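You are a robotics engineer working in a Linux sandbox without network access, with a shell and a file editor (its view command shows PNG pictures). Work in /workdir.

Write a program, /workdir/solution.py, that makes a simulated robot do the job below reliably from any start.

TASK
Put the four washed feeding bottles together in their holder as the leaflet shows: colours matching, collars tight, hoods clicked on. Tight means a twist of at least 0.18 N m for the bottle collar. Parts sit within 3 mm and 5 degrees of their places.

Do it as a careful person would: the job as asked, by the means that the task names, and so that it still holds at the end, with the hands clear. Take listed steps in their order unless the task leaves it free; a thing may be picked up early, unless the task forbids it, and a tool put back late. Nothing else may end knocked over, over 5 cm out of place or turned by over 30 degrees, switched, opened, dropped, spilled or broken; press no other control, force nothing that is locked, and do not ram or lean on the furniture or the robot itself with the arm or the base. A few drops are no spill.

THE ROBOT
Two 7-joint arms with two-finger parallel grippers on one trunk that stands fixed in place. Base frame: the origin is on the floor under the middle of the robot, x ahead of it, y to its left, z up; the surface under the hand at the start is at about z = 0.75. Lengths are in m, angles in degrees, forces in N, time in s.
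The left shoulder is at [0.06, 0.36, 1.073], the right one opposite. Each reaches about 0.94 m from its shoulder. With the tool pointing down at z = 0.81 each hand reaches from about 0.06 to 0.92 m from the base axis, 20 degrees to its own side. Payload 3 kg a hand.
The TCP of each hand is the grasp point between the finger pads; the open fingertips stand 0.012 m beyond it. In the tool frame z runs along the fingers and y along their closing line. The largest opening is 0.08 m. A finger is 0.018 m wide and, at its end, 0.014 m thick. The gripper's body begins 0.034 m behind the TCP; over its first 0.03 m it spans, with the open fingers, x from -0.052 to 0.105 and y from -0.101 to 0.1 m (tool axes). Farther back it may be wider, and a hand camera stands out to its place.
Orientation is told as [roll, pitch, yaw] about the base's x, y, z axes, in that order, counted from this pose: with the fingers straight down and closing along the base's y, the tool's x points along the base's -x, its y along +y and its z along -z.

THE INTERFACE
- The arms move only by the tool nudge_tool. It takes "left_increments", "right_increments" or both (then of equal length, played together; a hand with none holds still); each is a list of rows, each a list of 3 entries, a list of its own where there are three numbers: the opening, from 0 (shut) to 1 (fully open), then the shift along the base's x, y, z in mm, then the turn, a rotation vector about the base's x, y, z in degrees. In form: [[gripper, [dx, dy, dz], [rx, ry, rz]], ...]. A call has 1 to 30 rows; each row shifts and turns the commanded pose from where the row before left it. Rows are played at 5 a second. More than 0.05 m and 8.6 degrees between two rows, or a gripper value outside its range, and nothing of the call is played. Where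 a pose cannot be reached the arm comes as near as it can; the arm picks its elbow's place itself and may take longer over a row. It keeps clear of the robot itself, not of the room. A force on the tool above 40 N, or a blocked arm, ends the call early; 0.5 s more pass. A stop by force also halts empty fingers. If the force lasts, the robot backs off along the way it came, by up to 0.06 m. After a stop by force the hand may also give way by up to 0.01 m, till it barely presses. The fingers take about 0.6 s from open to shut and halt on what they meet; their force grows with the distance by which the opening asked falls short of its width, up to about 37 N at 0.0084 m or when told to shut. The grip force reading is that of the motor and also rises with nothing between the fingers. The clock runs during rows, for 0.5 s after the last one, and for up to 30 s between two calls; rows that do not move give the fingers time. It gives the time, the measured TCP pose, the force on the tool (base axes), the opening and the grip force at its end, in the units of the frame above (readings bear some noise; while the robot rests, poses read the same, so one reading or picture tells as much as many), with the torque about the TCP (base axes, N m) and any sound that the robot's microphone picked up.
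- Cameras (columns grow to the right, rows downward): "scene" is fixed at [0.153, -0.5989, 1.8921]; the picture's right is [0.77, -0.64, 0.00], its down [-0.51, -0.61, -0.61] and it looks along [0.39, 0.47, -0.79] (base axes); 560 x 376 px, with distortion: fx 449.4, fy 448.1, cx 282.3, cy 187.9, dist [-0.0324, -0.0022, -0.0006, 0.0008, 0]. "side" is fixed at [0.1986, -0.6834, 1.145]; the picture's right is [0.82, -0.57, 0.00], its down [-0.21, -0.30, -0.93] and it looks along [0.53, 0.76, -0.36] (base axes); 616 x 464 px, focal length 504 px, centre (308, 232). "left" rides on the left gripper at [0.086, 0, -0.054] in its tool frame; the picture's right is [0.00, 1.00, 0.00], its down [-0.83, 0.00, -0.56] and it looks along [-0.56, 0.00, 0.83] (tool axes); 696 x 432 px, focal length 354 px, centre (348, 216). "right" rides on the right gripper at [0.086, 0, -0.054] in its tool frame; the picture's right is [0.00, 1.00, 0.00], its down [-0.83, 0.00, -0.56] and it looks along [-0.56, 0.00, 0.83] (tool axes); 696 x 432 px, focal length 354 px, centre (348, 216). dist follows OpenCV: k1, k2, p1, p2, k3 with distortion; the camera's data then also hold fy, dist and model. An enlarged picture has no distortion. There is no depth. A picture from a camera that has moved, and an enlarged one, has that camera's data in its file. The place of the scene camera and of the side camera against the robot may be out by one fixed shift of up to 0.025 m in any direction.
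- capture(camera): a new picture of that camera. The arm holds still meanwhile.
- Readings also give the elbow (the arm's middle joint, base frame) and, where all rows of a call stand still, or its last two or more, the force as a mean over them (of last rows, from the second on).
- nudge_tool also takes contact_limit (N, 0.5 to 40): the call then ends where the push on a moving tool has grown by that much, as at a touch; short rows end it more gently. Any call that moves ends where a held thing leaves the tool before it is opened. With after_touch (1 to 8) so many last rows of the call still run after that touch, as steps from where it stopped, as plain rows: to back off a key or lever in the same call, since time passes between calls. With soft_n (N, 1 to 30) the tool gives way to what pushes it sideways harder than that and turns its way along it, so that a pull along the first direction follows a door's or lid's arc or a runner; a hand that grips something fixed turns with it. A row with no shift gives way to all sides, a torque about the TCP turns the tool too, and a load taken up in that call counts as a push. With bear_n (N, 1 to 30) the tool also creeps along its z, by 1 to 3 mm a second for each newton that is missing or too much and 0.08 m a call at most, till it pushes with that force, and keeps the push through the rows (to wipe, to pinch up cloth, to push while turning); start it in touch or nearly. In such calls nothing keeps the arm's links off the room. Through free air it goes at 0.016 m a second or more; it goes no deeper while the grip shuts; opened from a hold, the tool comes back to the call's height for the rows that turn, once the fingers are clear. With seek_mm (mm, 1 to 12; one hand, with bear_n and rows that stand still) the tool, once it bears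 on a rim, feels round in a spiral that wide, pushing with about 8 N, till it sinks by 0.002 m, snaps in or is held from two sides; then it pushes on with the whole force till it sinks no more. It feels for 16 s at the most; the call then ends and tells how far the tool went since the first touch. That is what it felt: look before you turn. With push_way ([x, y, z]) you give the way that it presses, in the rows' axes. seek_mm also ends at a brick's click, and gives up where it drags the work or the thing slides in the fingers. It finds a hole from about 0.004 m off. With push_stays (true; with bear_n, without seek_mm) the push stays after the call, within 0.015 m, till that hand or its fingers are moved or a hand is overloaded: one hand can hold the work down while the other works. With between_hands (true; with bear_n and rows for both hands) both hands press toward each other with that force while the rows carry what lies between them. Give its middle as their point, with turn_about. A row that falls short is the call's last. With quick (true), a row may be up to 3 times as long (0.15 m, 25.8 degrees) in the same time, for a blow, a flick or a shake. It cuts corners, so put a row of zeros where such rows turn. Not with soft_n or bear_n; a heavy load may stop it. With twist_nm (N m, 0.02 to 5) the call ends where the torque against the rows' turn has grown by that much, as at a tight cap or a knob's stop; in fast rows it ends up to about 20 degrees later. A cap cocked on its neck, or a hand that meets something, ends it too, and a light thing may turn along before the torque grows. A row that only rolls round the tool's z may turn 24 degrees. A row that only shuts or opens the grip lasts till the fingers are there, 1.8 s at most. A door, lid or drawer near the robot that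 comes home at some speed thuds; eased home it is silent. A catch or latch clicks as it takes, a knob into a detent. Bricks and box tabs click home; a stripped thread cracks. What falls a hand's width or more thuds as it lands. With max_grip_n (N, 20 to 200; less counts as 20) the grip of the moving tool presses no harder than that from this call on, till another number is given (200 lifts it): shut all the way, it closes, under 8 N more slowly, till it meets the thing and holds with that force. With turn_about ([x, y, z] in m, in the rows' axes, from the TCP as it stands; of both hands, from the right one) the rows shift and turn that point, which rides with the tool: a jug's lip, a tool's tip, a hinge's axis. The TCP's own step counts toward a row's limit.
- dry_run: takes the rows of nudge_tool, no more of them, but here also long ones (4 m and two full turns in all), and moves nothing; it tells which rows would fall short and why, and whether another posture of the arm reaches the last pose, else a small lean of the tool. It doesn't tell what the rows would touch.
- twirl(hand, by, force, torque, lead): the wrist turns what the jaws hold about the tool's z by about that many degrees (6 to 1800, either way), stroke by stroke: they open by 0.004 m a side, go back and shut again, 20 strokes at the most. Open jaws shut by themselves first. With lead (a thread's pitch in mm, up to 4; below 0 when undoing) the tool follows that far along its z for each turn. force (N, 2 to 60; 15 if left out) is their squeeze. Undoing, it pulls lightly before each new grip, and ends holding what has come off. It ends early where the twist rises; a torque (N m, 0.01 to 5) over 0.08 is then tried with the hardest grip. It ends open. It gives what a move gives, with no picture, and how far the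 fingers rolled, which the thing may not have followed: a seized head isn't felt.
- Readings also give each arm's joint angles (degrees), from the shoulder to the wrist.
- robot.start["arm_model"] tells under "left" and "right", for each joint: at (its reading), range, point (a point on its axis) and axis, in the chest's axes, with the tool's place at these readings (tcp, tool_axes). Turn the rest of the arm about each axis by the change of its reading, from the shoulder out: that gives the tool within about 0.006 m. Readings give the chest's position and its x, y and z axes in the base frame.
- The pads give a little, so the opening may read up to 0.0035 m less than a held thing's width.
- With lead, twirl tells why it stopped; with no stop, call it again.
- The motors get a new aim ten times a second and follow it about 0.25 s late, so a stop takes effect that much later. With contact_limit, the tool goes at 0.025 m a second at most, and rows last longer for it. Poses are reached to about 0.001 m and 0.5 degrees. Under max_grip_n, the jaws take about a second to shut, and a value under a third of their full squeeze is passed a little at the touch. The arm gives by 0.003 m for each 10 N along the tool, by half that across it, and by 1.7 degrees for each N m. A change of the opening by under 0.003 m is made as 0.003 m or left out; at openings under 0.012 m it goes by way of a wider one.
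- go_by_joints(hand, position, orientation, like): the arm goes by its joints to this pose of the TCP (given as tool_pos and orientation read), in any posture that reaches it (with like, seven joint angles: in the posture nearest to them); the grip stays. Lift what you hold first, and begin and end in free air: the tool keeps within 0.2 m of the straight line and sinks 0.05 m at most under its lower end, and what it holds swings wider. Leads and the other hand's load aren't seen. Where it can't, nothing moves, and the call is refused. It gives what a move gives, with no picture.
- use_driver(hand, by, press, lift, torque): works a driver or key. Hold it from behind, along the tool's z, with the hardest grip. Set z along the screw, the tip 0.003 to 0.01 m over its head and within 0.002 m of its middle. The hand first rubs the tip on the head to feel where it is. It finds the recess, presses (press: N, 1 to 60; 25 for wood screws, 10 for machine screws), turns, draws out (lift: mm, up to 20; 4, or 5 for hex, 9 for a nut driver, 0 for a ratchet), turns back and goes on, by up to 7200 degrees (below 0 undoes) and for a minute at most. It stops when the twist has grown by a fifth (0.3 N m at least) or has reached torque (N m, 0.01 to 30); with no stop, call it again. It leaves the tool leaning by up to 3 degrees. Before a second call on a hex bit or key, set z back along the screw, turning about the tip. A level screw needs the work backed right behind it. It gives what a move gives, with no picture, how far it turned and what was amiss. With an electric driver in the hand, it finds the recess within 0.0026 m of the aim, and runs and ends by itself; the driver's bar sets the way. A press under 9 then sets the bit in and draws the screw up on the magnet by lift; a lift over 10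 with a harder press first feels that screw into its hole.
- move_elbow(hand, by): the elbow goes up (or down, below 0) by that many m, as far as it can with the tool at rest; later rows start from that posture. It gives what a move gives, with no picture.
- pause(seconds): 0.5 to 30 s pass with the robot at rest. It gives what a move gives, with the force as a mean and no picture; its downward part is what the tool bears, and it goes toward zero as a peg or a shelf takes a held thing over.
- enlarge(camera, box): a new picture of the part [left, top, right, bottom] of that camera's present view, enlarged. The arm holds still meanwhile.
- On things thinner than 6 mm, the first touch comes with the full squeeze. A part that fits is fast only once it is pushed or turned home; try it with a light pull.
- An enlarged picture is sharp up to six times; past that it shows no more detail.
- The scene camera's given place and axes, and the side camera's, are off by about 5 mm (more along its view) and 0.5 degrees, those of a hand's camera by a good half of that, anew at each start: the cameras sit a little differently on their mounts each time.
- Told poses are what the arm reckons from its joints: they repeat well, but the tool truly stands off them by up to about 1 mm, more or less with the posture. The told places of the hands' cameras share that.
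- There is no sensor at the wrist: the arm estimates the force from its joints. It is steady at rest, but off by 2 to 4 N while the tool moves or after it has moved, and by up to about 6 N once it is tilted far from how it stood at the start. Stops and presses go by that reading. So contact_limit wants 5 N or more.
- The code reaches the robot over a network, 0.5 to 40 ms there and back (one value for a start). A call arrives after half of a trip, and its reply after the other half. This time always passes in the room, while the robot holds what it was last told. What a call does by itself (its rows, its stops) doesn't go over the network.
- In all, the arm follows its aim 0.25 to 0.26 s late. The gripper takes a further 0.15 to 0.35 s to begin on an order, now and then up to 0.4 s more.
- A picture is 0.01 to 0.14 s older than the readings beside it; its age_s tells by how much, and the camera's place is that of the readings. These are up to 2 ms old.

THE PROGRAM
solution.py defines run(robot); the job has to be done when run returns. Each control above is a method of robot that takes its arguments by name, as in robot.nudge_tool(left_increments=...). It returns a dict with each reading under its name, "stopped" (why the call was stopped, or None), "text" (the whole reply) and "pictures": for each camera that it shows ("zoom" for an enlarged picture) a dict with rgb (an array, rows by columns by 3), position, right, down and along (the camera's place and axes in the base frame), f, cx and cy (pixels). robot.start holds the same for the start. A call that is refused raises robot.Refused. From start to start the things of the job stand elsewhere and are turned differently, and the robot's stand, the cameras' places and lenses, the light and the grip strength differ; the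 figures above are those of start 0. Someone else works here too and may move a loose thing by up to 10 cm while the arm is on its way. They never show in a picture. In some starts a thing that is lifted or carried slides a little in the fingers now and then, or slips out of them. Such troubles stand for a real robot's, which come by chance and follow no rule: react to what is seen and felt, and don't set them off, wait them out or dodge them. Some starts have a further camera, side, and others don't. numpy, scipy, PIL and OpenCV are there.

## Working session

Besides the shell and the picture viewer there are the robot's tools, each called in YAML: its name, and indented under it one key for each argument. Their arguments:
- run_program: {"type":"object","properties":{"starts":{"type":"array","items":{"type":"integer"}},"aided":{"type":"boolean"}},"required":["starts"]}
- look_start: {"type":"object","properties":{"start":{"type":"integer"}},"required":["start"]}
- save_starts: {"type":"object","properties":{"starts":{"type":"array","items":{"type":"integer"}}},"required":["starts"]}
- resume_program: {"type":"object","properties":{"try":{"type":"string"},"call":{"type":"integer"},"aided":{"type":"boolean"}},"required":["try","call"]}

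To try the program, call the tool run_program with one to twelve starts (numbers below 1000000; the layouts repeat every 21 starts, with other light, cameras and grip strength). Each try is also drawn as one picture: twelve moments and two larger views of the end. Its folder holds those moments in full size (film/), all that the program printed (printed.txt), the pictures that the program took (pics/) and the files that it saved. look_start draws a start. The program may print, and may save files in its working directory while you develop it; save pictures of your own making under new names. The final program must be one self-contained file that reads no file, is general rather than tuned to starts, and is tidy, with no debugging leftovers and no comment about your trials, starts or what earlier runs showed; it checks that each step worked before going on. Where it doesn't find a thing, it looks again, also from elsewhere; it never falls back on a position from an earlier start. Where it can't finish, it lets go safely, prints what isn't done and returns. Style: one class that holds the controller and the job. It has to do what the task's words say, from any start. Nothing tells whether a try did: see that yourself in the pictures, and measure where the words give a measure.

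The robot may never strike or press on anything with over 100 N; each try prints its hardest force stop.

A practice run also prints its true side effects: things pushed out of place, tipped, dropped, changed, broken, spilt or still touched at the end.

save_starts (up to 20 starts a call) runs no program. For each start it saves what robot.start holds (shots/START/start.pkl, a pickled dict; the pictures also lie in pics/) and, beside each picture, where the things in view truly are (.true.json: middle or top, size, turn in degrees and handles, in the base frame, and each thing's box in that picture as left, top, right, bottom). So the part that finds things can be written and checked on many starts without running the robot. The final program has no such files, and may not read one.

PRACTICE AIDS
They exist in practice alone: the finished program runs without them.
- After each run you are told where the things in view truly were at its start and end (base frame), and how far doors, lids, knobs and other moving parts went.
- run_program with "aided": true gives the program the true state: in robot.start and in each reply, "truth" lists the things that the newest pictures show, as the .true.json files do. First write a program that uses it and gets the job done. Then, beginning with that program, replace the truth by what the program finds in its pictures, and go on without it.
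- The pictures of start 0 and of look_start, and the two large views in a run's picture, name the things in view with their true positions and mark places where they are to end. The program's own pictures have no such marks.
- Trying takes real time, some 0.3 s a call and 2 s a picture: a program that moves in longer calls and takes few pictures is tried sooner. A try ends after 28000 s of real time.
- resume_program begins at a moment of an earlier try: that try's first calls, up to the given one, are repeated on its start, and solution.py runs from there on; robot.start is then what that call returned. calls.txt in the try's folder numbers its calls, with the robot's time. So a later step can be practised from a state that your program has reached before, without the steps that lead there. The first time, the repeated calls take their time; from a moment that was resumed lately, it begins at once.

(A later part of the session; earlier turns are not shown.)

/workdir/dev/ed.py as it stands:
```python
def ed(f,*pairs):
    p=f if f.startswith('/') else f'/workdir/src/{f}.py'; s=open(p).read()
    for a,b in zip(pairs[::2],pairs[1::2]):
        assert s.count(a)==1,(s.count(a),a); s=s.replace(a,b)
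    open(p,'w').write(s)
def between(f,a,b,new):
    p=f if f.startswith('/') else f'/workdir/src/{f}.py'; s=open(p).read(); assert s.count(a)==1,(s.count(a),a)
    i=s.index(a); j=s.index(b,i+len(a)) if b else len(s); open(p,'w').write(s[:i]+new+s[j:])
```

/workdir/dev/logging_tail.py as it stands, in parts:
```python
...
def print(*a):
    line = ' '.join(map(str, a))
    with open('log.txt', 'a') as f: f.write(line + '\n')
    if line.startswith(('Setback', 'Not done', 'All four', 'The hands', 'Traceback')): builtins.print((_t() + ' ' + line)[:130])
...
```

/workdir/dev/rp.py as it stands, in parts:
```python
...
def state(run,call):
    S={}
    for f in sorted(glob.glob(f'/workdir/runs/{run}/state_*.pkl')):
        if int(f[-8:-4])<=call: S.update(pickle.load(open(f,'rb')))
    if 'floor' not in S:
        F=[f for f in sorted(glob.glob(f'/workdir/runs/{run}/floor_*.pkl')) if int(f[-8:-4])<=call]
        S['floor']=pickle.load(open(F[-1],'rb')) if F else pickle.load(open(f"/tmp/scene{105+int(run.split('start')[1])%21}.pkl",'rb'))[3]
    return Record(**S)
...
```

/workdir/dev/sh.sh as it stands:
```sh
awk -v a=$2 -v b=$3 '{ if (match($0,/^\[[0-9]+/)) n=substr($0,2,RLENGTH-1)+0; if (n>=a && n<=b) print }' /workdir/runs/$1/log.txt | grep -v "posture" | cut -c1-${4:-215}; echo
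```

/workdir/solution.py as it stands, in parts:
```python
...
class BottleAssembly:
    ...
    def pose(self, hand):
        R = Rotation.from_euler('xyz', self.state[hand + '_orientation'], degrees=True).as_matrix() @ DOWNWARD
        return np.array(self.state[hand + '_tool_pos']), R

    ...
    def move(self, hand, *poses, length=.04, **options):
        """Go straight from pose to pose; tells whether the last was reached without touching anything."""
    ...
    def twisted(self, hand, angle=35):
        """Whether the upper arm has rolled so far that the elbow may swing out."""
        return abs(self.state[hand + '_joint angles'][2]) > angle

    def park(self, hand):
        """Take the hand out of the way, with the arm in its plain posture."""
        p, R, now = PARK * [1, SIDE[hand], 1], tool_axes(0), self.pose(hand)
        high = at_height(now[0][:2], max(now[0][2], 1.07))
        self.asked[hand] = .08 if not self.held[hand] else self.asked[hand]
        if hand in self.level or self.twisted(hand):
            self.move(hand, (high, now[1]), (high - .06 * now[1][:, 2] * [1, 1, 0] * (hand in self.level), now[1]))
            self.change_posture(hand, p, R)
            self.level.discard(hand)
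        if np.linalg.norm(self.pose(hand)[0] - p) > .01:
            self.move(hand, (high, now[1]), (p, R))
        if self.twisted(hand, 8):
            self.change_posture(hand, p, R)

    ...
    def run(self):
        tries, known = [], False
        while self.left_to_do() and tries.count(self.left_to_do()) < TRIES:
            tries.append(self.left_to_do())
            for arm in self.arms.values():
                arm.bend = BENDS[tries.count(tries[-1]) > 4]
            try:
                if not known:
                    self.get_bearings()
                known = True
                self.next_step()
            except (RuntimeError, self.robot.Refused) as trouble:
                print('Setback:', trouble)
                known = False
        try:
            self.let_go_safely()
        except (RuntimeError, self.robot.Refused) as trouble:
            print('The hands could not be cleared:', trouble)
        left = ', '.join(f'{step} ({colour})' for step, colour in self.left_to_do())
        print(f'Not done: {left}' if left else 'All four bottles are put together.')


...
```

```bash
cd /workdir; sh dev/sh.sh 045_start384 262 330 | cut -c1-230; echo; sh dev/sh.sh 045_start379 498 512 | cut -c1-230; echo; sh dev/sh.sh 045_start381 610 630 | cut -c1-230; echo; sh dev/sh.sh 045_start389 150 215 | cut -c1-230; echo;  sh dev/sh.sh 045_start389 555 620 | cut -c1-230; echo; sh dev/sh.sh 045_start397 512 527 | cut -c1-230; grep "seated tube" runs/045_start397/log.txt; sh dev/sh.sh 045_start396 345 363 | cut -c1-330
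```

```text
[268 t494]    down [-0.1 -0.  -0.7] F [-2.1, -0.6, 0.7] tilt 17
[269 t495]    seen tube/white [541.8 142.4 756.5] t73 q0.75 moved [-1.3 -1.2 -0. ]  ERR [ 7.5 -1.3  0.4] tilt 74 tool [16.7, 2.3, -21.4] w 0.0081 37.0
[272 t498]    held d[-1.  -0.3  1.7] da[-0.5  0.  -0.6] q0.75 w0.0078 f37.1  ERR [-1.   0.5 -1.1] tilt 73
[272 t498]  set down tube/white [ 413.9 -109.7  753.9] t78 q0.00
[277 t503]    held d[-0.8  0.2  0.5] da[-0.2  0.  -0. ] q0.76 w0.0078 f36.8  ERR [ 0.   0.1 -0.3] tilt 78
[279 t506]    down [-0.2  0.3 -0.1] F [0.2, -3.4, -0.4] tilt 11
[282 t511] STEP tube wall 1248 cpu 216
[282 t511]  take right tube/white [ 413.9 -109.7  753.9] t78 q0.00 slant 45 w0.015
[283 t521]    stop stopped in row 19 (left hand): the arm was blocked None [0.3642, 0.3064, 1.1343] F [-0.5, -3.0, 1.0] w 0.0801
[283 t521]    seen tube/white [ 413.9 -109.7  753.9] t78 q0.00 moved [0. 0. 0.]  ERR [-0.1  1.6  0.4] tilt 78 tool [0.0, -0.2, 0.2] w 0.0801 0.1
[283 t521] FAILED
Setback: the left hand was stopped in row 19 (left hand): the arm was blocked; the commanded pose is now the measured one
[319 t565] SURVEY [ 0.591  -0.0301  0.76  ] 4 blocks; wanted [] cpu 26 [array([-4. ,  0.9,  1.2]), array([-1.2,  0.4, -2.2])]
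   weak: []
[319 t565] STEP tube wall 1347 cpu 248
[319 t565]  take right tube/white [ 413.4 -111.6  754.8] t80 q0.64 slant 60 w0.015
[330 t610]    down [ 0.7  0.3 -0.3] F [-0.7, 3.5, -0.7] tilt 20


[506 t873]    down [-0.   0.   0.8] F [1.2, 3.7, -1.3] tilt 0
[510 t880]    seen collar/green [ 603.1 -242.7  759.2] t0 q0.60 moved [-0.7  0.3  0.1]  tool [-0.7, 0.1, -0.1] w 0.08 0.1
[510 t880] FAILED
Setback: the right hand missed the green collar


[611 t1054]    held d[-0.6  0.1  0. ] da[ 0.2 -0.3 -0.1] q0.76 w0.048 f39.0  ERR [0.  0.7 0.7] tilt 0
[616 t1061]    held d[0.  0.  0.2] da[ 0.2  0.1 -0. ] q0.74 w0.048 f38.7  ERR [0.5 0.3 0. ] tilt 0
[616 t1061]    stack pink [660.  149.5 760. ] d[-0.5 -0.5  0. ] off-ring [0.1 0.1] q [0.42, 0.36, 0.38, 0.58]  ERR [0.  0.5 0. ] tilt 0
[619 t1069]    down [0.1 0.4 0.4] F [1.2, 1.0, -0.1] tilt 15
[624 t1074]    stack pink [660.  149.6 760. ] d[-0.1  0.1  0. ] off-ring [0.  0.1] q [0.49, 0.29, 0.0, 0.55]  ERR [-0.1  0.6  0. ] tilt 0
[624 t1074]    seated collar/pink [659.4 150.1 866.1] t1 q0.48 off [-0.6  0.5 -0.4]  ERR [-0.5  1.   1.1] tilt 0
[624 t1074] STEP tightening wall 2401 cpu 186
[627 t1081]    SHORT [0.66   0.1496 0.9515] [ 0.  0. 63.] [0.4527, 0.3101, 1.0846] [0.0, 0.3, 20.7] [-7.4, -28.0, 13.3, 143.9, 7.1, 63.8, 22.0]
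[627 t1081] FAILED
Setback: the left hand does not reach [0.66  0.15  0.952]


[156 t266]    down [ 0.5  0.  -0.7] F [-0.2, 1.6, -0.9] tilt 29
[159 t270]    seen tube/white [623.5 430.6 754.1] t71 q0.72 moved [-3.1  0.4  0.1]  ERR [ 0.3 -0.9  0.7] tilt 72 tool [-16.6, -24.3, 170.4] w 0.0137 34.1
[162 t273]    held d[-0.2  0.   0.4] da[ 0.  -0.4  0. ] q0.73 w0.0137 f33.8  ERR [0.2 0.1 0.1] tilt 72
[169 t280]    held d[-0.4 -0.5 -1.5] da[ 0.1 -0.4  0.1] q0.62 w0.0137 f33.9  ERR [-1.3 -0.   0.7] tilt 1
[169 t280]    stack pink [621.4  93.1 760. ] d[-0.5 -0.6  0. ] off-ring [0.4 0. ] q [0.03, 0.26]  ERR [1.4 1.1 0. ] tilt 0
[172 t289]    down [-0.3  0.2  1.7] F [-0.4, 2.0, 3.7] tilt 45
[177 t294]    stack pink [618.6  92.3 760. ] d[-2.8 -0.9  0. ] off-ring [-0.9 -0.3] q [0.13, 0.49]  ERR [-1.4  0.3  0. ] tilt 0
[177 t294]    seated tube/white [621.6  92.8 806.2] t2 q0.23 off [3.  0.5 0.2]  ERR [0.4 0.5 0.2] tilt 0
[177 t294] FAILED
Setback: the tube does not sit right on the pink place
[213 t343] SURVEY [ 0.6416 -0.0222  0.76  ] 4 blocks; wanted [] cpu 27 [array([ 0.1, -1.9, -7.3]), array([ 2.4,  0. , -4. ])]
   weak: []
[213 t343] STEP tube wall 797 cpu 112
[213 t343]  take left tube/white [663.3 198.3 762.3] t78 q0.64 slant 45 w0.015


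[561 t951]    down [ 0.3 -0.3  0.3] F [-0.4, -0.3, 1.2] tilt 0
[562 t952]    seen collar/yellow [ 542.7 -326.4  758.9] t0 q0.58 moved [-0.6 -0.8 -0.1]  tool [0.2, 0.5, 45.4] w 0.0483 33.8
[565 t955]    held d[-0.9 -0.1 -0. ] da[-0.1 -0.2 -0. ] q0.61 w0.0483 f34.3 
[570 t961]    held d[ 0.1  0.1 -0.4] da[-0.2  0.2 -0. ] q0.62 w0.0483 f34.2 
[570 t961]    stack yellow [648.5 -61.3 760. ] d[ 0.6 -0.6 -0. ] off-ring [ 0.5 -0.1] q [0.4, 0.54, 0.29, 0.15]  ERR [-0.4 -0.3  0. ] tilt 0
[570 t961] FAILED
Setback: the teat does not show on the yellow bottle
[570 t961]  set down collar/yellow [501.6 -32.2 750. ] t0 q0.00
[575 t968]    held d[ 0.2 -0.2 -0.2] da[0.2 0.  0. ] q0.57 w0.0483 f34.0 
[577 t972]    down [0.2 0.3 0.7] F [-0.8, -0.1, 1.2] tilt 0
[615 t1023] SURVEY [ 0.6415 -0.0224  0.76  ] 4 blocks; wanted [] cpu 24 [array([-0.9, -1.6, -7.3]), array([ 2.4, -0.1, -4. ])]
   weak: []
[615 t1023] STEP collar wall 2026 cpu 239
[615 t1023]  take right collar/yellow [501.3 -31.4 750.2] t1 q0.53 slant 0 w0.0492


[516 t880]    down [0.2 0.8 0.1] F [1.2, 2.4, -0.1] tilt 0
[517 t882]    seen collar/yellow [ 572.8 -389.2  757.7] t0 q0.63 moved [-0.5 -0.1 -0.1]  tool [0.1, 0.2, -45.1] w 0.0488 30.5
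[520 t884]    held d[-0.4  0.  -0.8] da[0.1 0.  0. ] q0.62 w0.0488 f31.5 
[525 t890]    held d[-0.1 -0.2  0.1] da[-0.  0.  0.] q0.57 w0.0488 f31.0 
[525 t890]    stack yellow [ 707.8 -115.   760. ] d[-0.5  0.1  0. ] off-ring [-0.6 -0.6] q [0.7, 0.57, 0.09, 0.13]  ERR [-0.2 -0.  -0. ] tilt 0
[525 t890] FAILED
Setback: the teat does not show on the yellow bottle
[525 t890]  set down collar/yellow [522.  -85.7 750. ] t0 q0.00

[175 t303]    seated tube/white [684.4  40.4 806.6] t0 q0.61 off [ 0.2 -0.4  0.6]  ERR [-0.7  0.7  0.6] tilt 0
[208 t364]    seated tube/white [695.5 -37.7 807.2] t0 q0.53 off [0.  0.1 1.2]  ERR [-0.5  0.4  1.2] tilt 0
[241 t424]    seated tube/white [ 707.4 -114.5  806.9] t0 q0.61 off [ 0.7 -0.2  0.9]  ERR [-0.8  0.8  0.9] tilt 0
[273 t478]    seated tube/white [ 719.5 -191.4  806.6] t0 q0.65 off [0.4 0.5 0.6]  ERR [-0.6  0.6  0.6] tilt 0
[347 t593]    down [ 0.5 -0.4  0.3] F [-0.1, 0.2, 1.8] tilt 0
[349 t596]    down [-0.2  0.2 -0.3] F [0.2, 1.0, 0.1] tilt 0
[354 t601]    stack yellow [739.  44. 760.] d[-0.3 -0.2  0. ] off-ring [-0.7  0.7] q [0.36, 0.48, 0.3]  ERR [-1.  0.  0.] tilt 0
[354 t601]    seated teat/amber [738.8  44.9 874.3] t0 q0.53 off [-0.2  0.9 -0.7]  ERR [-0.2 -0.1 -0.9] tilt 0
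[354 t601] STEP teat wall 1330 cpu 148
[354 t601]  take left teat/amber [ 724.7 -138.9  759.4] t5 q0.54 slant 15 w0.025
[361 t607]    seen teat/amber [ 724.7 -138.9  759.4] t5 q0.54 moved [0. 0. 0.]  ERR [-0.1  0.6  1.1] tilt 0 tool [0.0, 0.0, 0.3] w 0.0797 0.0
[361 t607] FAILED
Setback: the left hand has no room at the amber teat
```

View /workdir/runs/045_start397/film.png

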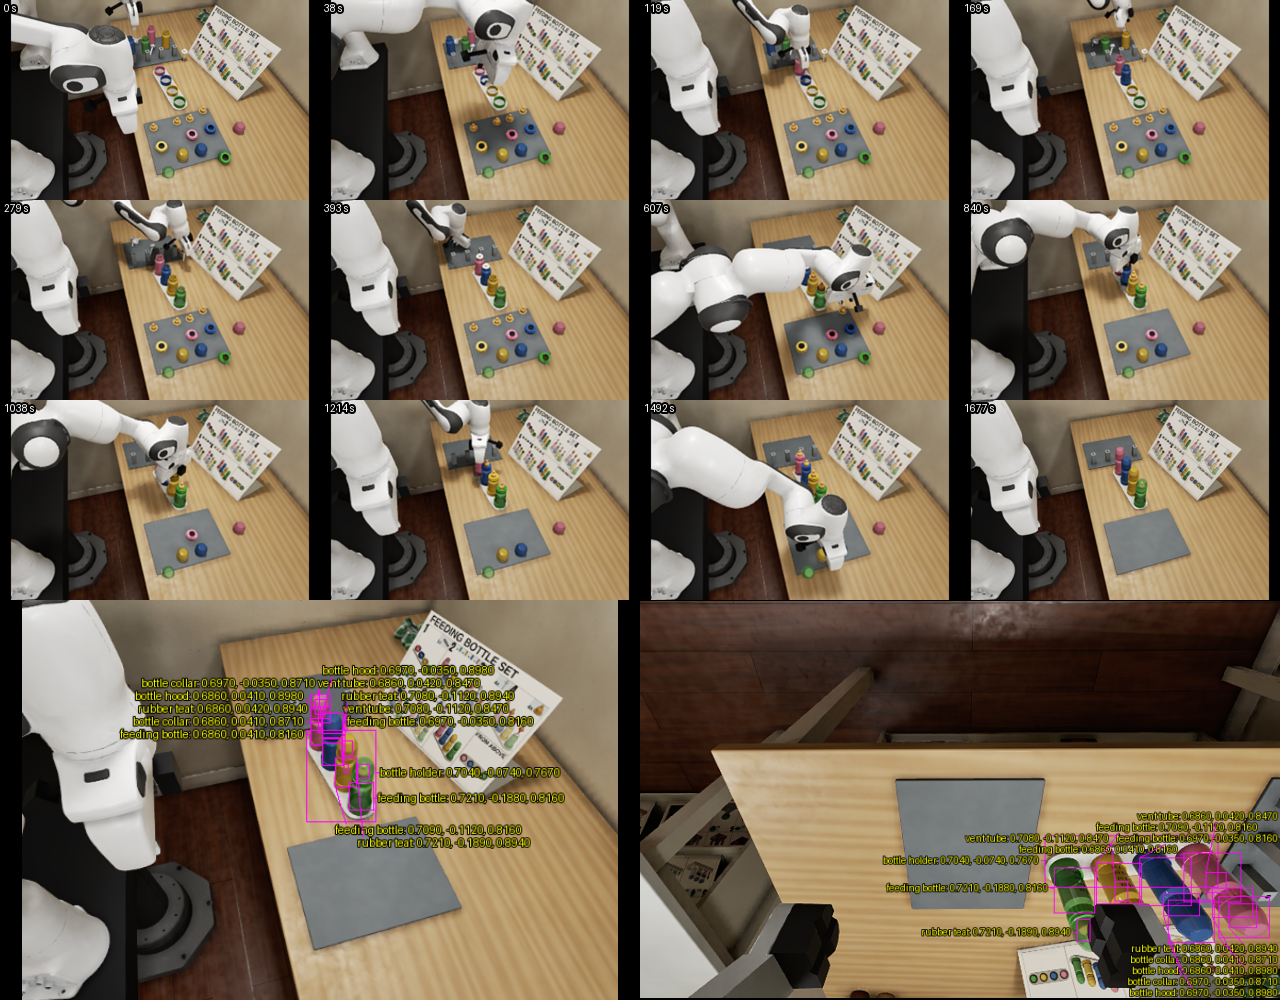

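```bash
cd /workdir; awk '$1>=279 && $1<=287' runs/045_start384/trace.txt | cut -c1-220; echo; awk '$1>=622 && $1<=632' runs/045_start381/trace.txt | cut -c1-220; sed -n '622,632p' runs/045_start381/calls.txt; echo; awk '$1>=503 && $1<=511' runs/045_start379/trace.txt | cut -c1-220; sh dev/sh.sh 045_start379 490 560 | cut -c1-200; grep -h "SHORT\|DRY\|blocked" runs/045_*/log.txt | cut -c1-260
```

```text
279 nudge_tool 506.5 [0.4241, -0.0513, 0.7881] [11.1, 0.2, -12.3] [80.8, 35.4, -29.6, 120.6, 14.5, 36.5, 30.2] [0.1389, 0.1282, 1.289] [0.2, -3.4, -0.4] [0.59, -0.05, -0.01] 0.0078 36.5
280 nudge_tool 507.8 [0.424, -0.0513, 0.7882] [10.9, -0.3, -12.3] [81.0, 35.3, -29.7, 121.0, 14.5, 35.8, 30.3] [0.138, 0.1279, 1.2899] [0.5, -3.9, -0.4] [0.65, 0.03, -0.06] 0.0219 0.0
281 nudge_tool 509.3 [0.4238, -0.0513, 0.858] [10.9, -0.3, -12.3] [84.4, 26.2, -34.2, 122.4, 8.6, 42.7, 33.3] [0.1258, 0.1649, 1.327] [1.1, -1.7, 1.1] [0.31, 0.14, -0.02] 0.0219 0.0
282 nudge_tool 511.0 [0.4238, -0.0513, 0.858] [10.9, -0.3, -12.3] [84.4, 26.2, -34.2, 122.4, 8.6, 42.7, 33.3] [0.1258, 0.1649, 1.327] [0.9, -1.6, 1.1] [0.31, 0.12, -0.03] 0.0801 0.1
283 nudge_tool 520.8 [0.3642, 0.3064, 1.1343] [2.0, -0.2, -2.2] [60.5, -59.2, -35.2, 147.5, -31.4, 88.0, 40.3] [-0.015, 0.5901, 1.2931] [-0.5, -3.0, 1.0] [0.53, -0.12, -0.17] 0.0801 0.1
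284 nudge_tool 522.1 [0.3642, 0.3064, 1.1343] [2.0, -0.2, -2.2] [60.5, -59.3, -35.2, 147.5, -31.4, 88.0, 40.3] [-0.0151, 0.59, 1.292] [-0.5, -3.0, 0.9] [0.51, -0.12, -0.16] 0.0801 0.1
285 go_by_joints 524.7 [0.3506, 0.3905, 1.1497] [0.1, -0.2, -0.1] [-5.6, -50.0, -0.3, 149.7, -0.3, 80.2, -5.8] [-0.1279, 0.3419, 1.3392] [-1.4, -3.5, 0.4] [0.4, -0.16, -0.15] 0.0801 0.0
286 nudge_tool 525.6 [0.3506, 0.3903, 1.1498] [0.1, -0.2, -0.1] [-5.5, -50.1, -0.3, 149.7, -0.3, 80.2, -5.7] [-0.129, 0.342, 1.339] [-1.7, -3.5, 0.6] [0.38, -0.19, -0.16] 0.0801 0.0
287 nudge_tool 527.7 [0.4968, 0.194, 1.0488] [0.0, 22.4, 0.2] [2.2, 0.4, 15.8, 118.9, 6.8, 82.1, 16.0] [0.141, 0.334, 1.388] [0.3, -2.6, -1.0] [0.38, 0.17, -0.29] 0.0801 0.1

622 nudge_tool 1073.8 [0.6596, 0.1498, 0.9538] [0.6, -15.0, -45.2] [46.4, 53.9, -5.1, 54.1, -11.4, 71.5, 92.2] [0.2749, -0.145, 1.1929] [0.2, -0.3, 0.5] [0.02, 0.09, -0.08] 0.0801 0.0
623 nudge_tool 1074.5 [0.6596, 0.1498, 0.9539] [0.6, -15.0, -45.2] [46.4, 53.9, -5.1, 54.1, -11.5, 71.5, 92.2] [0.2749, -0.145, 1.1929] [0.3, -0.3, 0.5] [0.02, 0.1, -0.07] 0.0801 0.1
625 nudge_tool 1077.8 [0.6593, 0.1491, 1.0633] [0.5, -15.0, -45.2] [46.3, 59.1, -6.5, 28.8, -9.3, 91.1, 87.8] [0.2831, -0.14, 1.1649] [-0.4, 1.7, -3.1] [-0.21, -0.1, 0.05] 0.0801 0.1
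626 nudge_tool 1079.9 [0.4495, 0.3126, 1.0863] [0.0, 0.3, 20.2] [-7.3, -28.7, 12.9, 144.3, 7.0, 64.2, 21.1] [-0.0179, 0.3311, 1.389] [1.0, -0.9, 0.2] [0.22, 0.33, 0.1] 0.0801 0.0
627 nudge_tool 1080.6 [0.4527, 0.3101, 1.0846] [0.0, 0.3, 20.7] [-7.4, -28.0, 13.3, 143.9, 7.1, 63.8, 22.0] [-0.0139, 0.331, 1.39] [1.2, 0.3, -0.9] [-0.04, 0.23, 0.34] 0.0801 0.0
628 nudge_tool 1082.5 [0.3496, 0.3902, 1.1497] [-0.1, -0.2, 0.0] [-5.7, -50.2, -0.3, 149.7, 0.0, 80.3, -5.8] [-0.129, 0.3422, 1.339] [-0.7, -1.0, 0.6] [0.28, -0.01, 0.2] 0.0801 0.0
629 nudge_tool 1087.1 [0.35, -0.3898, 1.1501] [0.1, 0.3, 0.1] [35.1, -58.3, -28.5, 148.0, -23.8, 87.4, 20.4] [-0.1058, -0.5248, 1.3011] [0.7, -0.6, -1.1] [0.01, -0.01, -0.08] 0.0801 0.1
630 go_by_joints 1089.0 [0.3502, -0.3899, 1.1499] [0.0, 0.0, 0.2] [-5.7, -50.0, -0.2, 149.5, -0.1, 80.4, -6.0] [-0.1281, -0.3408, 1.3392] [-0.6, 0.8, -1.2] [-0.17, -0.07, 0.18] 0.0801 0.0
631 nudge_tool 1089.9 [0.3502, -0.3899, 1.1499] [0.0, -0.1, 0.1] [-5.6, -50.1, -0.2, 149.6, -0.1, 80.4, -5.9] [-0.128, -0.342, 1.3389] [-0.5, 0.8, -1.2] [-0.16, -0.07, 0.2] 0.0801 0.1
632 nudge_tool 1092.8 [0.5637, -0.0646, 1.0488] [0.0, 22.1, 0.0] [8.4, 20.7, 21.8, 93.4, 3.3, 86.5, 29.5] [0.237, -0.3031, 1.3408] [1.9, 1.0, -0.2] [-0.21, 0.11, 0.1] 0.0801 0.1
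622 1073.8 s nudge_tool
623 1074.5 s nudge_tool
624 1074.5 s capture
625 1077.8 s nudge_tool
626 1079.9 s nudge_tool
627 1080.6 s nudge_tool
628 1082.5 s nudge_tool
629 1087.1 s nudge_tool
630 1089.0 s go_by_joints
631 1089.9 s nudge_tool
632 1092.8 s nudge_tool

503 nudge_tool 867.2 [0.6031, -0.2423, 0.8447] [-0.3, 0.3, -0.1] [1.0, 22.6, 10.9, 125.7, -8.2, 32.7, 18.2] [0.2561, -0.3409, 1.333] [0.5, 1.4, -1.2] [-0.3, -0.06, 0.0] 0.0608 0.0
504 nudge_tool 869.5 [0.6029, -0.2423, 0.8033] [-0.7, 0.1, -0.1] [2.6, 28.0, 9.0, 125.0, -10.5, 27.8, 20.0] [0.2801, -0.3371, 1.314] [0.1, 2.5, -1.4] [-0.37, -0.01, 0.04] 0.0608 0.1
505 nudge_tool 870.5 [0.603, -0.2424, 0.8032] [-0.3, 0.4, -0.1] [2.1, 28.1, 9.4, 124.9, -9.9, 28.1, 19.3] [0.2799, -0.338, 1.3131] [-0.2, 2.1, -1.7] [-0.27, -0.01, -0.04] 0.0608 0.1
506 nudge_tool 873.2 [0.6031, -0.2425, 0.7745] [-0.7, 0.1, -0.1] [3.5, 32.1, 7.8, 124.0, -11.5, 24.9, 20.7] [0.2959, -0.334, 1.2969] [1.2, 3.7, -1.3] [-0.6, 0.08, 0.03] 0.0608 0.1
507 nudge_tool 875.2 [0.6031, -0.2426, 0.7745] [-0.7, 0.1, -0.1] [3.5, 32.0, 7.8, 124.0, -11.5, 24.9, 20.7] [0.2959, -0.334, 1.2969] [1.3, 3.5, -1.2] [-0.56, 0.09, 0.04] 0.0 18.5
508 nudge_tool 877.3 [0.6031, -0.2426, 0.7745] [-0.7, 0.1, -0.1] [3.5, 32.0, 7.8, 124.0, -11.5, 24.9, 20.7] [0.2959, -0.334, 1.2969] [1.5, 3.5, -1.2] [-0.59, 0.13, 0.01] 0.0612 0.1
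509 nudge_tool 878.8 [0.6029, -0.2427, 0.8446] [-0.7, 0.1, -0.2] [1.8, 22.5, 10.1, 125.9, -8.4, 32.4, 18.5] [0.256, -0.339, 1.3342] [0.2, 2.5, -1.6] [-0.52, 0.01, -0.02] 0.0612 0.0
510 nudge_tool 880.4 [0.6029, -0.2426, 0.8443] [-0.7, 0.1, -0.1] [1.8, 22.6, 10.1, 125.9, -8.4, 32.4, 18.5] [0.256, -0.339, 1.3342] [0.6, 2.4, -1.5] [-0.5, 0.01, -0.04] 0.08 0.1
511 nudge_tool 881.5 [0.603, -0.2426, 0.8443] [-0.7, 0.1, -0.1] [1.8, 22.6, 10.1, 125.9, -8.4, 32.4, 18.5] [0.256, -0.339, 1.3342] [0.6, 2.1, -1.5] [-0.46, 0.01, -0.05] 0.08 0.0
[495 t852] STEP collar wall 1751 cpu 161
[495 t852]  take right collar/green [ 603.8 -242.9  759.1] t0 q0.54 slant 0 w0.0492
[506 t873]    down [-0.   0.   0.8] F [1.2, 3.7, -1.3] tilt 0
[510 t880]    seen collar/green [ 603.1 -242.7  759.2] t0 q0.60 moved [-0.7  0.3  0.1]  tool [-0.7, 0.1, -0.1] w 0.08 0.1
[510 t880] FAILED
Setback: the right hand missed the green collar
[547 t931] SURVEY [0.6246 0.0214 0.76  ] 4 blocks; wanted [] cpu 21 [array([-1.2,  0.1, -0.3]), array([-1.8,  2.6,  3.9])]
   weak: []
[547 t931] STEP collar wall 1872 cpu 185
[547 t931]  take right collar/green [ 593.4 -333.6  759.7] t0 q0.51 slant 0 w0.0492
[556 t967]    down [-0.1 -0.2  0.2] F [0.5, 2.4, -0.5] tilt 1
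[557 t968]    seen collar/green [ 593.  -333.5  759.4] t1 q0.56 moved [-0.5  0.2 -0.3]  tool [0.1, 1.0, 134.6] w 0.0488 26.1
[560 t971]    held d[-1.1  0.  -0.3] da[-0.  -0.4  0. ] q0.61 w0.0488 f26.2 

[627 t1081]    SHORT [0.66   0.1496 0.9515] [ 0.  0. 63.] [0.4527, 0.3101, 1.0846] [0.0, 0.3, 20.7] [-7.4, -28.0, 13.3, 143.9, 7.1, 63.8, 22.0]
[283 t521]    stop stopped in row 19 (left hand): the arm was blocked None [0.3642, 0.3064, 1.1343] F [-0.5, -3.0, 1.0] w 0.0801
Setback: the left hand was stopped in row 19 (left hand): the arm was blocked; the commanded pose is now the measured one
[335 t577]    DRY right [0.7386 0.0438 0.8902] [ 0. -0. 60.] right hand would fall short: row 6, 7 (row 6: the arm is stretched; short by 0.007 m and 0.0 degrees; another posture of the arm reaches the last pose)
[336 t577]    DRY right [0.7386 0.0438 1.0902] [ 0. -0. 60.] right hand would fall short: row 6, 7, 8, 9 (row 6: the arm is stretched; short by 0.021 m and 0.0 degrees; no clear posture reaches the last pose from here; it does with the tool turned by [26.0, -1
[356 t605]    DRY left [ 0.7249 -0.1374  0.7779] [   5.   13. -165.] left hand would fall short: row 6, 7, 8, 9, 10, 11, 12, 13 (row 6: the arm would meet the other arm; short by 0.085 m and 20.0 degrees; another posture of the arm reaches the last pose)
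[357 t605]    DRY left [ 0.7249 -0.1374  0.9779] [   5.   13. -165.] left hand would fall short: row 6, 7, 8, 9, 10, 11 (row 6: the arm would meet the other arm; short by 0.11 m and 28.0 degrees; another posture of the arm reaches the last pose)
[358 t605]    DRY left [0.575  0.0736 1.1498] [0. 0. 0.] left hand would fall short: row 4, 5, 6, 7 (row 4: the arm would meet the other arm; short by 0.096 m and 0.0 degrees; no clear posture reaches the last pose from here)
```

```bash
cd /workdir; cat > /tmp/st.py <<'EOF'
import glob,re,numpy as np
for f in sorted(glob.glob('/workdir/runs/04[025]_*/trace.txt')):
    rows=[]
    for l in open(f):
        for part in l.split(' | '):
            g=re.findall(r'\[(.*?)\]',part)
            if len(g)>=4: rows.append((int(l.split()[0]),eval(g[0]),eval(g[2]),eval(g[3])))
    e=np.array([r[3] for r in rows]); i,j=e[:,1].argmax(),e[:,1].argmin()
    print(f.split('/')[-2],int(f.split('start')[1][:3])%21,'max',rows[i][0],rows[i][3],rows[i][1],rows[i][2][:3],'| min',rows[j][0],rows[j][3][1], (e[:,1]>.52).sum(),(e[:,1]<-.52).sum())
EOF
python3 /tmp/st.py; grep -l "blocked" runs/*/log.txt; grep -h "stop .*blocked" runs/*/log.txt | cut -c1-200
```

```text
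040_start336 0 max 721 (0.3258, 0.518, 1.1791) (0.8283, 0.4756, 0.8428) (-40.1, 59.1, 37.5) | min 760 -0.5149 0 0
040_start340 4 max 315 (-0.1241, 0.4601, 1.3231) (0.3496, 0.3899, 1.1493) (21.0, -53.5, -19.4) | min 651 -0.498 0 0
040_start341 5 max 178 (0.2798, 0.5661, 1.1989) (0.6145, 0.402, 0.8513) (-57.0, 59.3, 60.2) | min 730 -0.4598 14 0
040_start342 6 max 279 (-0.0852, 0.572, 1.2748) (0.3506, 0.3897, 1.1507) (45.3, -63.6, -33.9) | min 35 -0.3901 1 0
040_start344 8 max 1 (-0.128, 0.4359, 1.3291) (0.35, 0.3897, 1.1501) (15.6, -52.2, -15.7) | min 693 -0.5 0 0
040_start345 9 max 500 (-0.106, 0.5251, 1.3008) (0.3505, 0.3894, 1.1503) (35.2, -58.2, -28.5) | min 393 -0.4669 1 0
040_start348 12 max 466 (0.2651, 0.4509, 1.3112) (0.8147, 0.4888, 1.049) (-33.5, 29.8, 27.0) | min 613 -0.413 0 0
040_start349 13 max 250 (0.318, 0.5109, 1.206) (0.6342, 0.0923, 0.9571) (-44.9, 59.1, 65.5) | min 709 -0.492 0 0
040_start351 15 max 137 (0.34, 0.5072, 1.156) (0.8487, 0.5374, 0.8658) (-38.0, 64.2, 43.2) | min 307 -0.39 0 0
040_start356 20 max 612 (0.316, 0.4791, 1.2371) (0.8824, 0.5325, 1.0492) (-33.8, 47.1, 32.3) | min 702 -0.4231 0 0
042_start358 1 max 199 (0.3088, 0.4861, 1.2421) (0.5746, 0.4306, 0.7804) (-36.1, 46.1, 33.4) | min 35 -0.3921 0 0
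042_start359 2 max 16 (0.29, 0.4829, 1.2688) (0.8481, 0.5107, 1.0306) (-38.5, 40.6, 34.8) | min 484 -0.4121 0 0
042_start360 3 max 382 (0.253, 0.4272, 1.3283) (0.7963, 0.4249, 1.0428) (-29.3, 25.1, 26.2) | min 34 -0.41 0 0
042_start362 5 max 175 (0.2972, 0.5669, 1.1621) (0.6167, 0.4015, 0.7825) (-53.6, 65.3, 55.4) | min 573 -0.432 14 0
042_start363 6 max 224 (0.0242, 0.466, 1.3802) (0.4194, 0.249, 0.9843) (44.1, -29.5, -38.2) | min 411 -0.396 0 0
042_start364 7 max 259 (0.298, 0.417, 1.29) (0.6128, 0.1504, 0.8951) (-24.2, 35.6, 33.1) | min 34 -0.398 0 0
042_start366 9 max 341 (-0.113, 0.5049, 1.3092) (0.3499, 0.3906, 1.1496) (30.8, -56.7, -25.9) | min 444 -0.435 0 0
042_start367 10 max 328 (-0.1211, 0.4811, 1.3161) (0.3498, 0.3905, 1.1502) (25.4, -55.1, -22.5) | min 2 -0.3998 0 0
042_start369 12 max 377 (-0.115, 0.4961, 1.3131) (0.3506, 0.3907, 1.1495) (28.9, -55.8, -24.6) | min 397 -0.3931 0 0
042_start370 13 max 191 (0.2182, 0.4372, 1.3479) (0.5143, 0.1742, 0.9824) (-54.2, 29.2, 89.2) | min 404 -0.4461 0 0
042_start376 19 max 277 (-0.118, 0.49, 1.314) (0.3496, 0.39, 1.1491) (27.5, -55.5, -23.9) | min 35 -0.4571 0 0
042_start377 20 max 16 (0.3349, 0.471, 1.2091) (0.9039, 0.5012, 1.0301) (-31.3, 53.1, 35.6) | min 2 -0.3752 0 0
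045_start379 1 max 715 (0.3069, 0.4349, 1.2731) (0.6257, 0.1397, 0.8802) (-32.7, 43.5, 58.9) | min 701 -0.488 0 0
045_start380 2 max 17 (0.2909, 0.4759, 1.2728) (0.8468, 0.5117, 1.0293) (-36.3, 39.4, 31.4) | min 897 -0.4861 0 0
045_start381 3 max 304 (-0.11, 0.5201, 1.3018) (0.3494, 0.3896, 1.15) (33.8, -58.2, -27.6) | min 629 -0.5248 1 1
045_start384 6 max 283 (-0.015, 0.5901, 1.2931) (0.3642, 0.3064, 1.1343) (60.5, -59.2, -35.2) | min 721 -0.5151 2 0
045_start385 7 max 613 (0.3021, 0.4371, 1.279) (0.6109, 0.1383, 0.8793) (-34.0, 42.3, 60.0) | min 601 -0.4879 0 0
045_start388 10 max 297 (0.337, 0.4771, 1.201) (0.7765, 0.4831, 0.7726) (-27.9, 53.0, 18.7) | min 577 -0.505 0 0
045_start389 11 max 332 (-0.1111, 0.5131, 1.3051) (0.3504, 0.3894, 1.1498) (32.5, -57.4, -26.7) | min 765 -0.4941 0 0
045_start392 14 max 16 (0.2821, 0.4389, 1.2999) (0.8288, 0.4034, 1.031) (-29.9, 33.0, 30.9) | min 872 -0.4728 0 0
045_start394 16 max 265 (0.319, 0.47, 1.2389) (0.5903, 0.4195, 0.7802) (-30.7, 46.1, 27.2) | min 495 -0.4769 0 0
045_start395 17 max 256 (0.322, 0.467, 1.235) (0.6787, 0.3538, 0.7839) (-29.9, 47.0, 27.5) | min 682 -0.533 0 1
045_start396 18 max 841 (0.308, 0.4622, 1.2592) (0.8716, 0.4745, 1.0423) (-31.7, 42.4, 31.7) | min 989 -0.5191 0 0
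045_start397 19 max 177 (0.3059, 0.4681, 1.2578) (0.7079, 0.2638, 0.9797) (-37.6, 45.5, 51.6) | min 536 -0.5009 0 0
runs/032_start231/log.txt
runs/045_start384/log.txt
[49 t96]    stop stopped in row 10 (right hand): the arm was blocked (forearm on something outside) None [0.9437, -0.2684, 0.7934] F [3.0, -0.3, -0.8] w 0.0609
[283 t521]    stop stopped in row 19 (left hand): the arm was blocked None [0.3642, 0.3064, 1.1343] F [-0.5, -3.0, 1.0] w 0.0801
```

View /workdir/runs/045_start384/film.png

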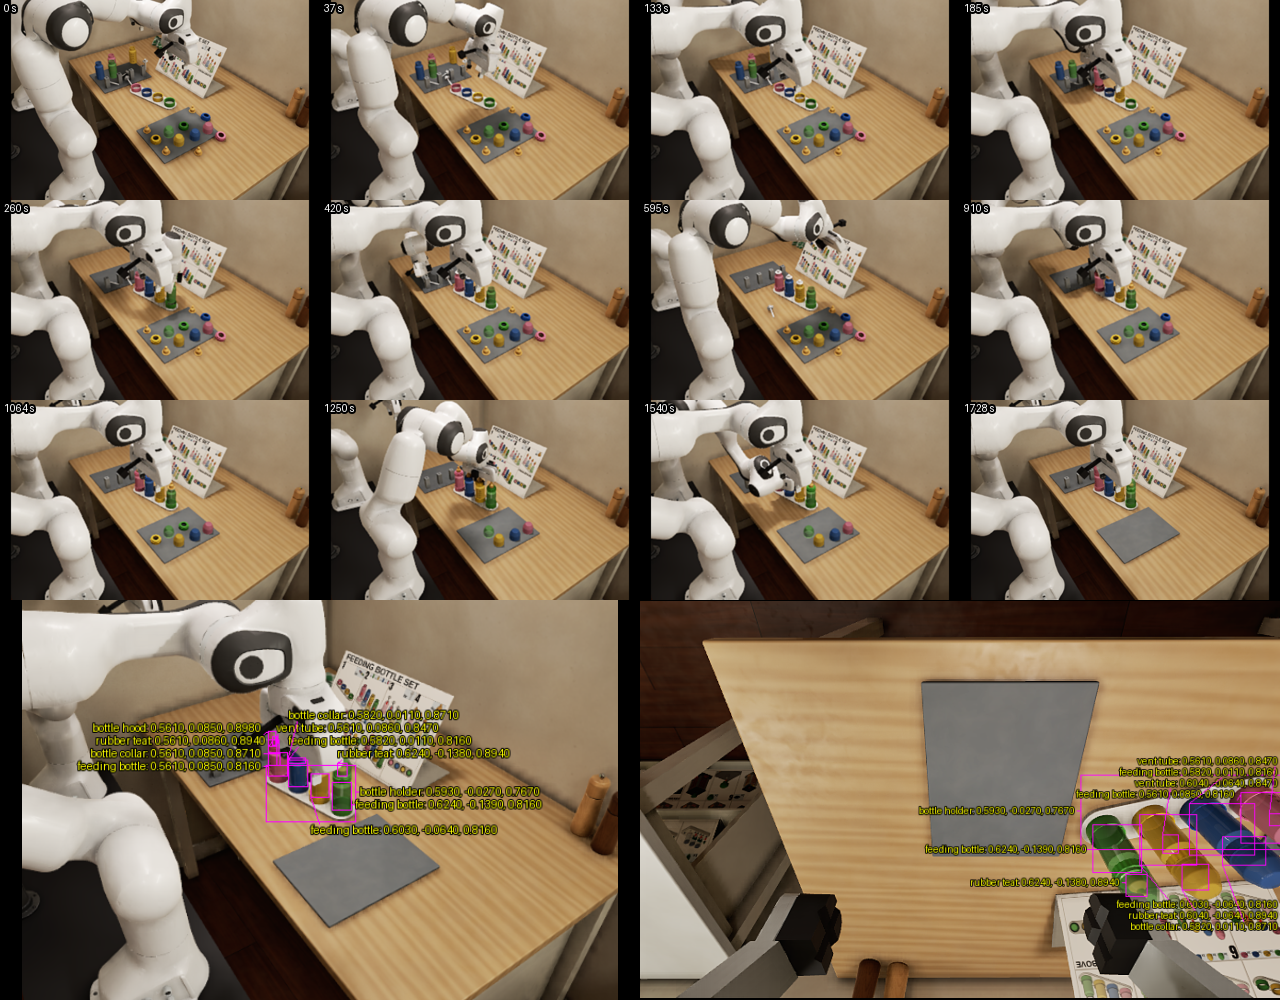

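```bash
cd /workdir; cat > /tmp/st.py <<'EOF'
import glob,re,numpy as np
R=[]
for f in sorted(glob.glob('/workdir/runs/04[025]_*/trace.txt')):
    last={}
    for l in open(f):
        for part in l.split(' | '):
            g=re.findall(r'\[(.*?)\]',part)
            if len(g)<4: continue
            p,q,e=np.array(eval(g[0])),eval(g[2]),eval(g[3]); h=e[1]>0
            if h in last and 'nudge' in l and np.linalg.norm(np.abs(p)-[.35,.39,1.15])<.1 and np.linalg.norm(last[h][0]-p)>.1:
                R.append((abs(e[1]),last[h][1][2],last[h][1][0],q[2],last[h][0][0],last[h][0][1]*(1 if h else -1),np.linalg.norm(np.abs(p)-[.35,.39,1.15])))
            last[h]=p,q,e
R=np.array(R); print(len(R)); np.set_printoptions(suppress=True,precision=3,linewidth=150)
print(R[np.argsort(-R[:,0])[:22]])
print((R[:,1]<-20).sum(),(R[:,1]<-12).sum())
EOF
python3 /tmp/st.py
```

```text
394
[[  0.59  -34.2    84.4   -35.2     0.424  -0.051   0.086]
 [  0.572 -20.5    70.5   -33.9     0.427  -0.052   0.001]
 [  0.533 -23.4    57.7   -29.5     0.675  -0.125   0.001]
 [  0.525 -28.2    59.2   -28.5     0.725  -0.081   0.001]
 [  0.525  -6.5    46.3   -28.5     0.659  -0.149   0.   ]
 [  0.52  -29.1    56.8   -27.6     0.659   0.147   0.001]
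 [  0.519 -15.8    52.4   -27.6     0.706  -0.195   0.001]
 [  0.515 -16.6    43.8   -27.2     0.603   0.068   0.   ]
 [  0.515 -25.4    74.7   -22.9     0.469  -0.136   0.063]
 [  0.513 -15.5    55.4   -26.7     0.473  -0.005   0.001]
 [  0.505 -10.1    45.1   -25.7     0.605  -0.043   0.002]
 [  0.505 -21.3    54.8   -25.9     0.727  -0.081   0.001]
 [  0.501  -7.4    38.6   -25.3     0.521   0.085   0.   ]
 [  0.5   -14.1    40.2   -25.2     0.62    0.074   0.   ]
 [  0.498  -2.1    50.6   -24.8     0.501  -0.143   0.001]
 [  0.496 -28.2    59.3   -24.6     0.648   0.043   0.001]
 [  0.494  -9.9    42.8   -24.4     0.621  -0.092   0.001]
 [  0.492 -11.7    38.1   -24.      0.629   0.064   0.001]
 [  0.492 -12.4    51.9   -23.9     0.675   0.01    0.001]
 [  0.491  -6.8    52.    -24.      0.663  -0.241   0.001]
 [  0.49  -19.8    57.    -23.9     0.707  -0.116   0.001]
 [  0.488  -4.2    44.3   -23.5     0.627  -0.141   0.001]]
10 21
```

```bash
cd /workdir; cat > dev/_t.py <<'EOF'
exec(open('/workdir/dev/ed.py').read())
ed('d_job','''        """Whether the upper arm has rolled so far that the elbow may swing out."""
        return abs(self.state[hand + '_joint angles'][2]) > angle
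''','''        """Whether the upper arm has rolled or turned inward so far that the elbow may swing out."""
        turned, _, rolled = self.state[hand + '_joint angles'][:3]
        return abs(rolled) > angle or turned > 60
''','''        if np.linalg.norm(self.pose(hand)[0] - p) > .01:
            self.move(hand, (high, now[1]), (p, R))
''','''        for way in [(high, now[1]), (p, R)], [(p, R)]:      # a stretched arm may not get as high as asked
            if np.linalg.norm(self.pose(hand)[0] - p) > .01:
                self.move(hand, *way)
''','''        tries, known = [], False
''','''        tries, known, troubles = [], False, (RuntimeError, ValueError, self.robot.Refused)
''','''            except (RuntimeError, self.robot.Refused) as trouble:
                print('Setback:', trouble)''','''            except troubles as trouble:
                print('Setback:', trouble)''','''        except (RuntimeError, self.robot.Refused) as trouble:
            print('The hands''','''        except troubles as trouble:
            print('The hands''')
EOF
./py dev/_t.py; cat src/build.py; python3 src/build.py; python3 - <<'EOF'
import ast,re,collections,glob,numpy as np
s=open('/workdir/solution.py').read(); t=ast.parse(s)
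names=collections.Counter(re.findall(r'[A-Za-z_]\w*',s))
for n in ast.walk(t):
    if isinstance(n,(ast.FunctionDef,ast.ClassDef)) and names[n.name]<2: print('unused',n.name)
    if isinstance(n,ast.alias) and names[n.asname or n.name]<2: print('unused import',n.name)
    if isinstance(n,ast.Name) and isinstance(n.ctx,ast.Store) and names[n.id]<2: print('unused',n.id)
    if isinstance(n,ast.FunctionDef):
        used={x.id for x in ast.walk(n) if isinstance(x,ast.Name) and isinstance(x.ctx,ast.Load)}
        st={x.id for x in ast.walk(n) if isinstance(x,ast.Name) and isinstance(x.ctx,ast.Store)}|{a.arg for a in n.args.args}
        if st-used-{'_'}: print(n.name,st-used-{'_'})
print(max(map(len,s.split('\n'))),len(s.split('\n')), 'open(' in s, 'truth' in s)
T=[]
for f in glob.glob('/workdir/runs/045_*/log.txt'):
    x=open(f).read()
    if 'crack' in x or 'thud' in x: print(f,[l[:150] for l in x.split('\n') if 'crack' in l or 'thud' in l])
    for m in re.finditer(r'twist (\w+) (\w+) (\[.*?\]) F',x):
        L=np.array(eval(m.group(3))); d=(L[-1]-L[1])*[1,-1]; T.append((m.group(2)=='True',len(L)-2,*d))
    print(f.split('/')[-2],x.count('snap'),end='; ')
T=np.array(T); print(); print(len(T),T[:,0].sum(),T.min(0),T.mean(0),T.max(0))
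EOF
head -30 solution.py
```

```text
import sys
parts=[open(f'/workdir/src/{f}.py').read().strip('\n') for f in('head','a_geometry','b_vision','c_planning','d_job')]
text=parts[0]+'\n\n'+'\n\n\n'.join(parts[1:])+'\n'
if sys.argv[1:2]==['dev']:
    text+=f"\nRESUME = {(sys.argv[2],int(sys.argv[3])) if sys.argv[2:] else None}\n"+open('/workdir/dev/logging_tail.py').read()
open('/workdir/solution.py','w').write(text); compile(text,'solution.py','exec'); print(text.count('\n'),'lines')
1903 lines
unused __init__
calibrate {'self'}
134 1904 False False
045_start394 4; 045_start385 4; 045_start396 4; 045_start380 4; 045_start395 4; 045_start381 4; 045_start392 4; 045_start379 4; 045_start388 4; 045_start384 4; 045_start389 4; 045_start397 4; 
49 48.0 [0.   4.   0.27 0.26] [0.97959184 5.67346939 0.59938776 0.62612245] [ 1.   12.    0.99  1.1 ]
from contextlib import suppress
from copy import deepcopy
from itertools import permutations, product
from types import SimpleNamespace as Record

import cv2
import numpy as np
from scipy import ndimage
from scipy.linalg import block_diag
from scipy.spatial.transform import Rotation

MM = 1e-3
UP = np.array([0., 0., 1.])
DOWNWARD = np.diag([-1., 1., -1.])          # tool axes with the fingers down and no yaw
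SIDE = {'left': 1, 'right': -1}
OTHER = {'left': 'right', 'right': 'left'}
BENDS = 27, 14                              # degrees that an elbow keeps from straight: as a rule, and if need be


def unit(v):
    v = np.asarray(v, float)
    return v / (np.linalg.norm(v, axis=-1, keepdims=True) + 1e-12)


def turn(rotvec):
    return Rotation.from_rotvec(rotvec).as_matrix()


def rotvec(R):
    return Rotation.from_matrix(R).as_rotvec()
```

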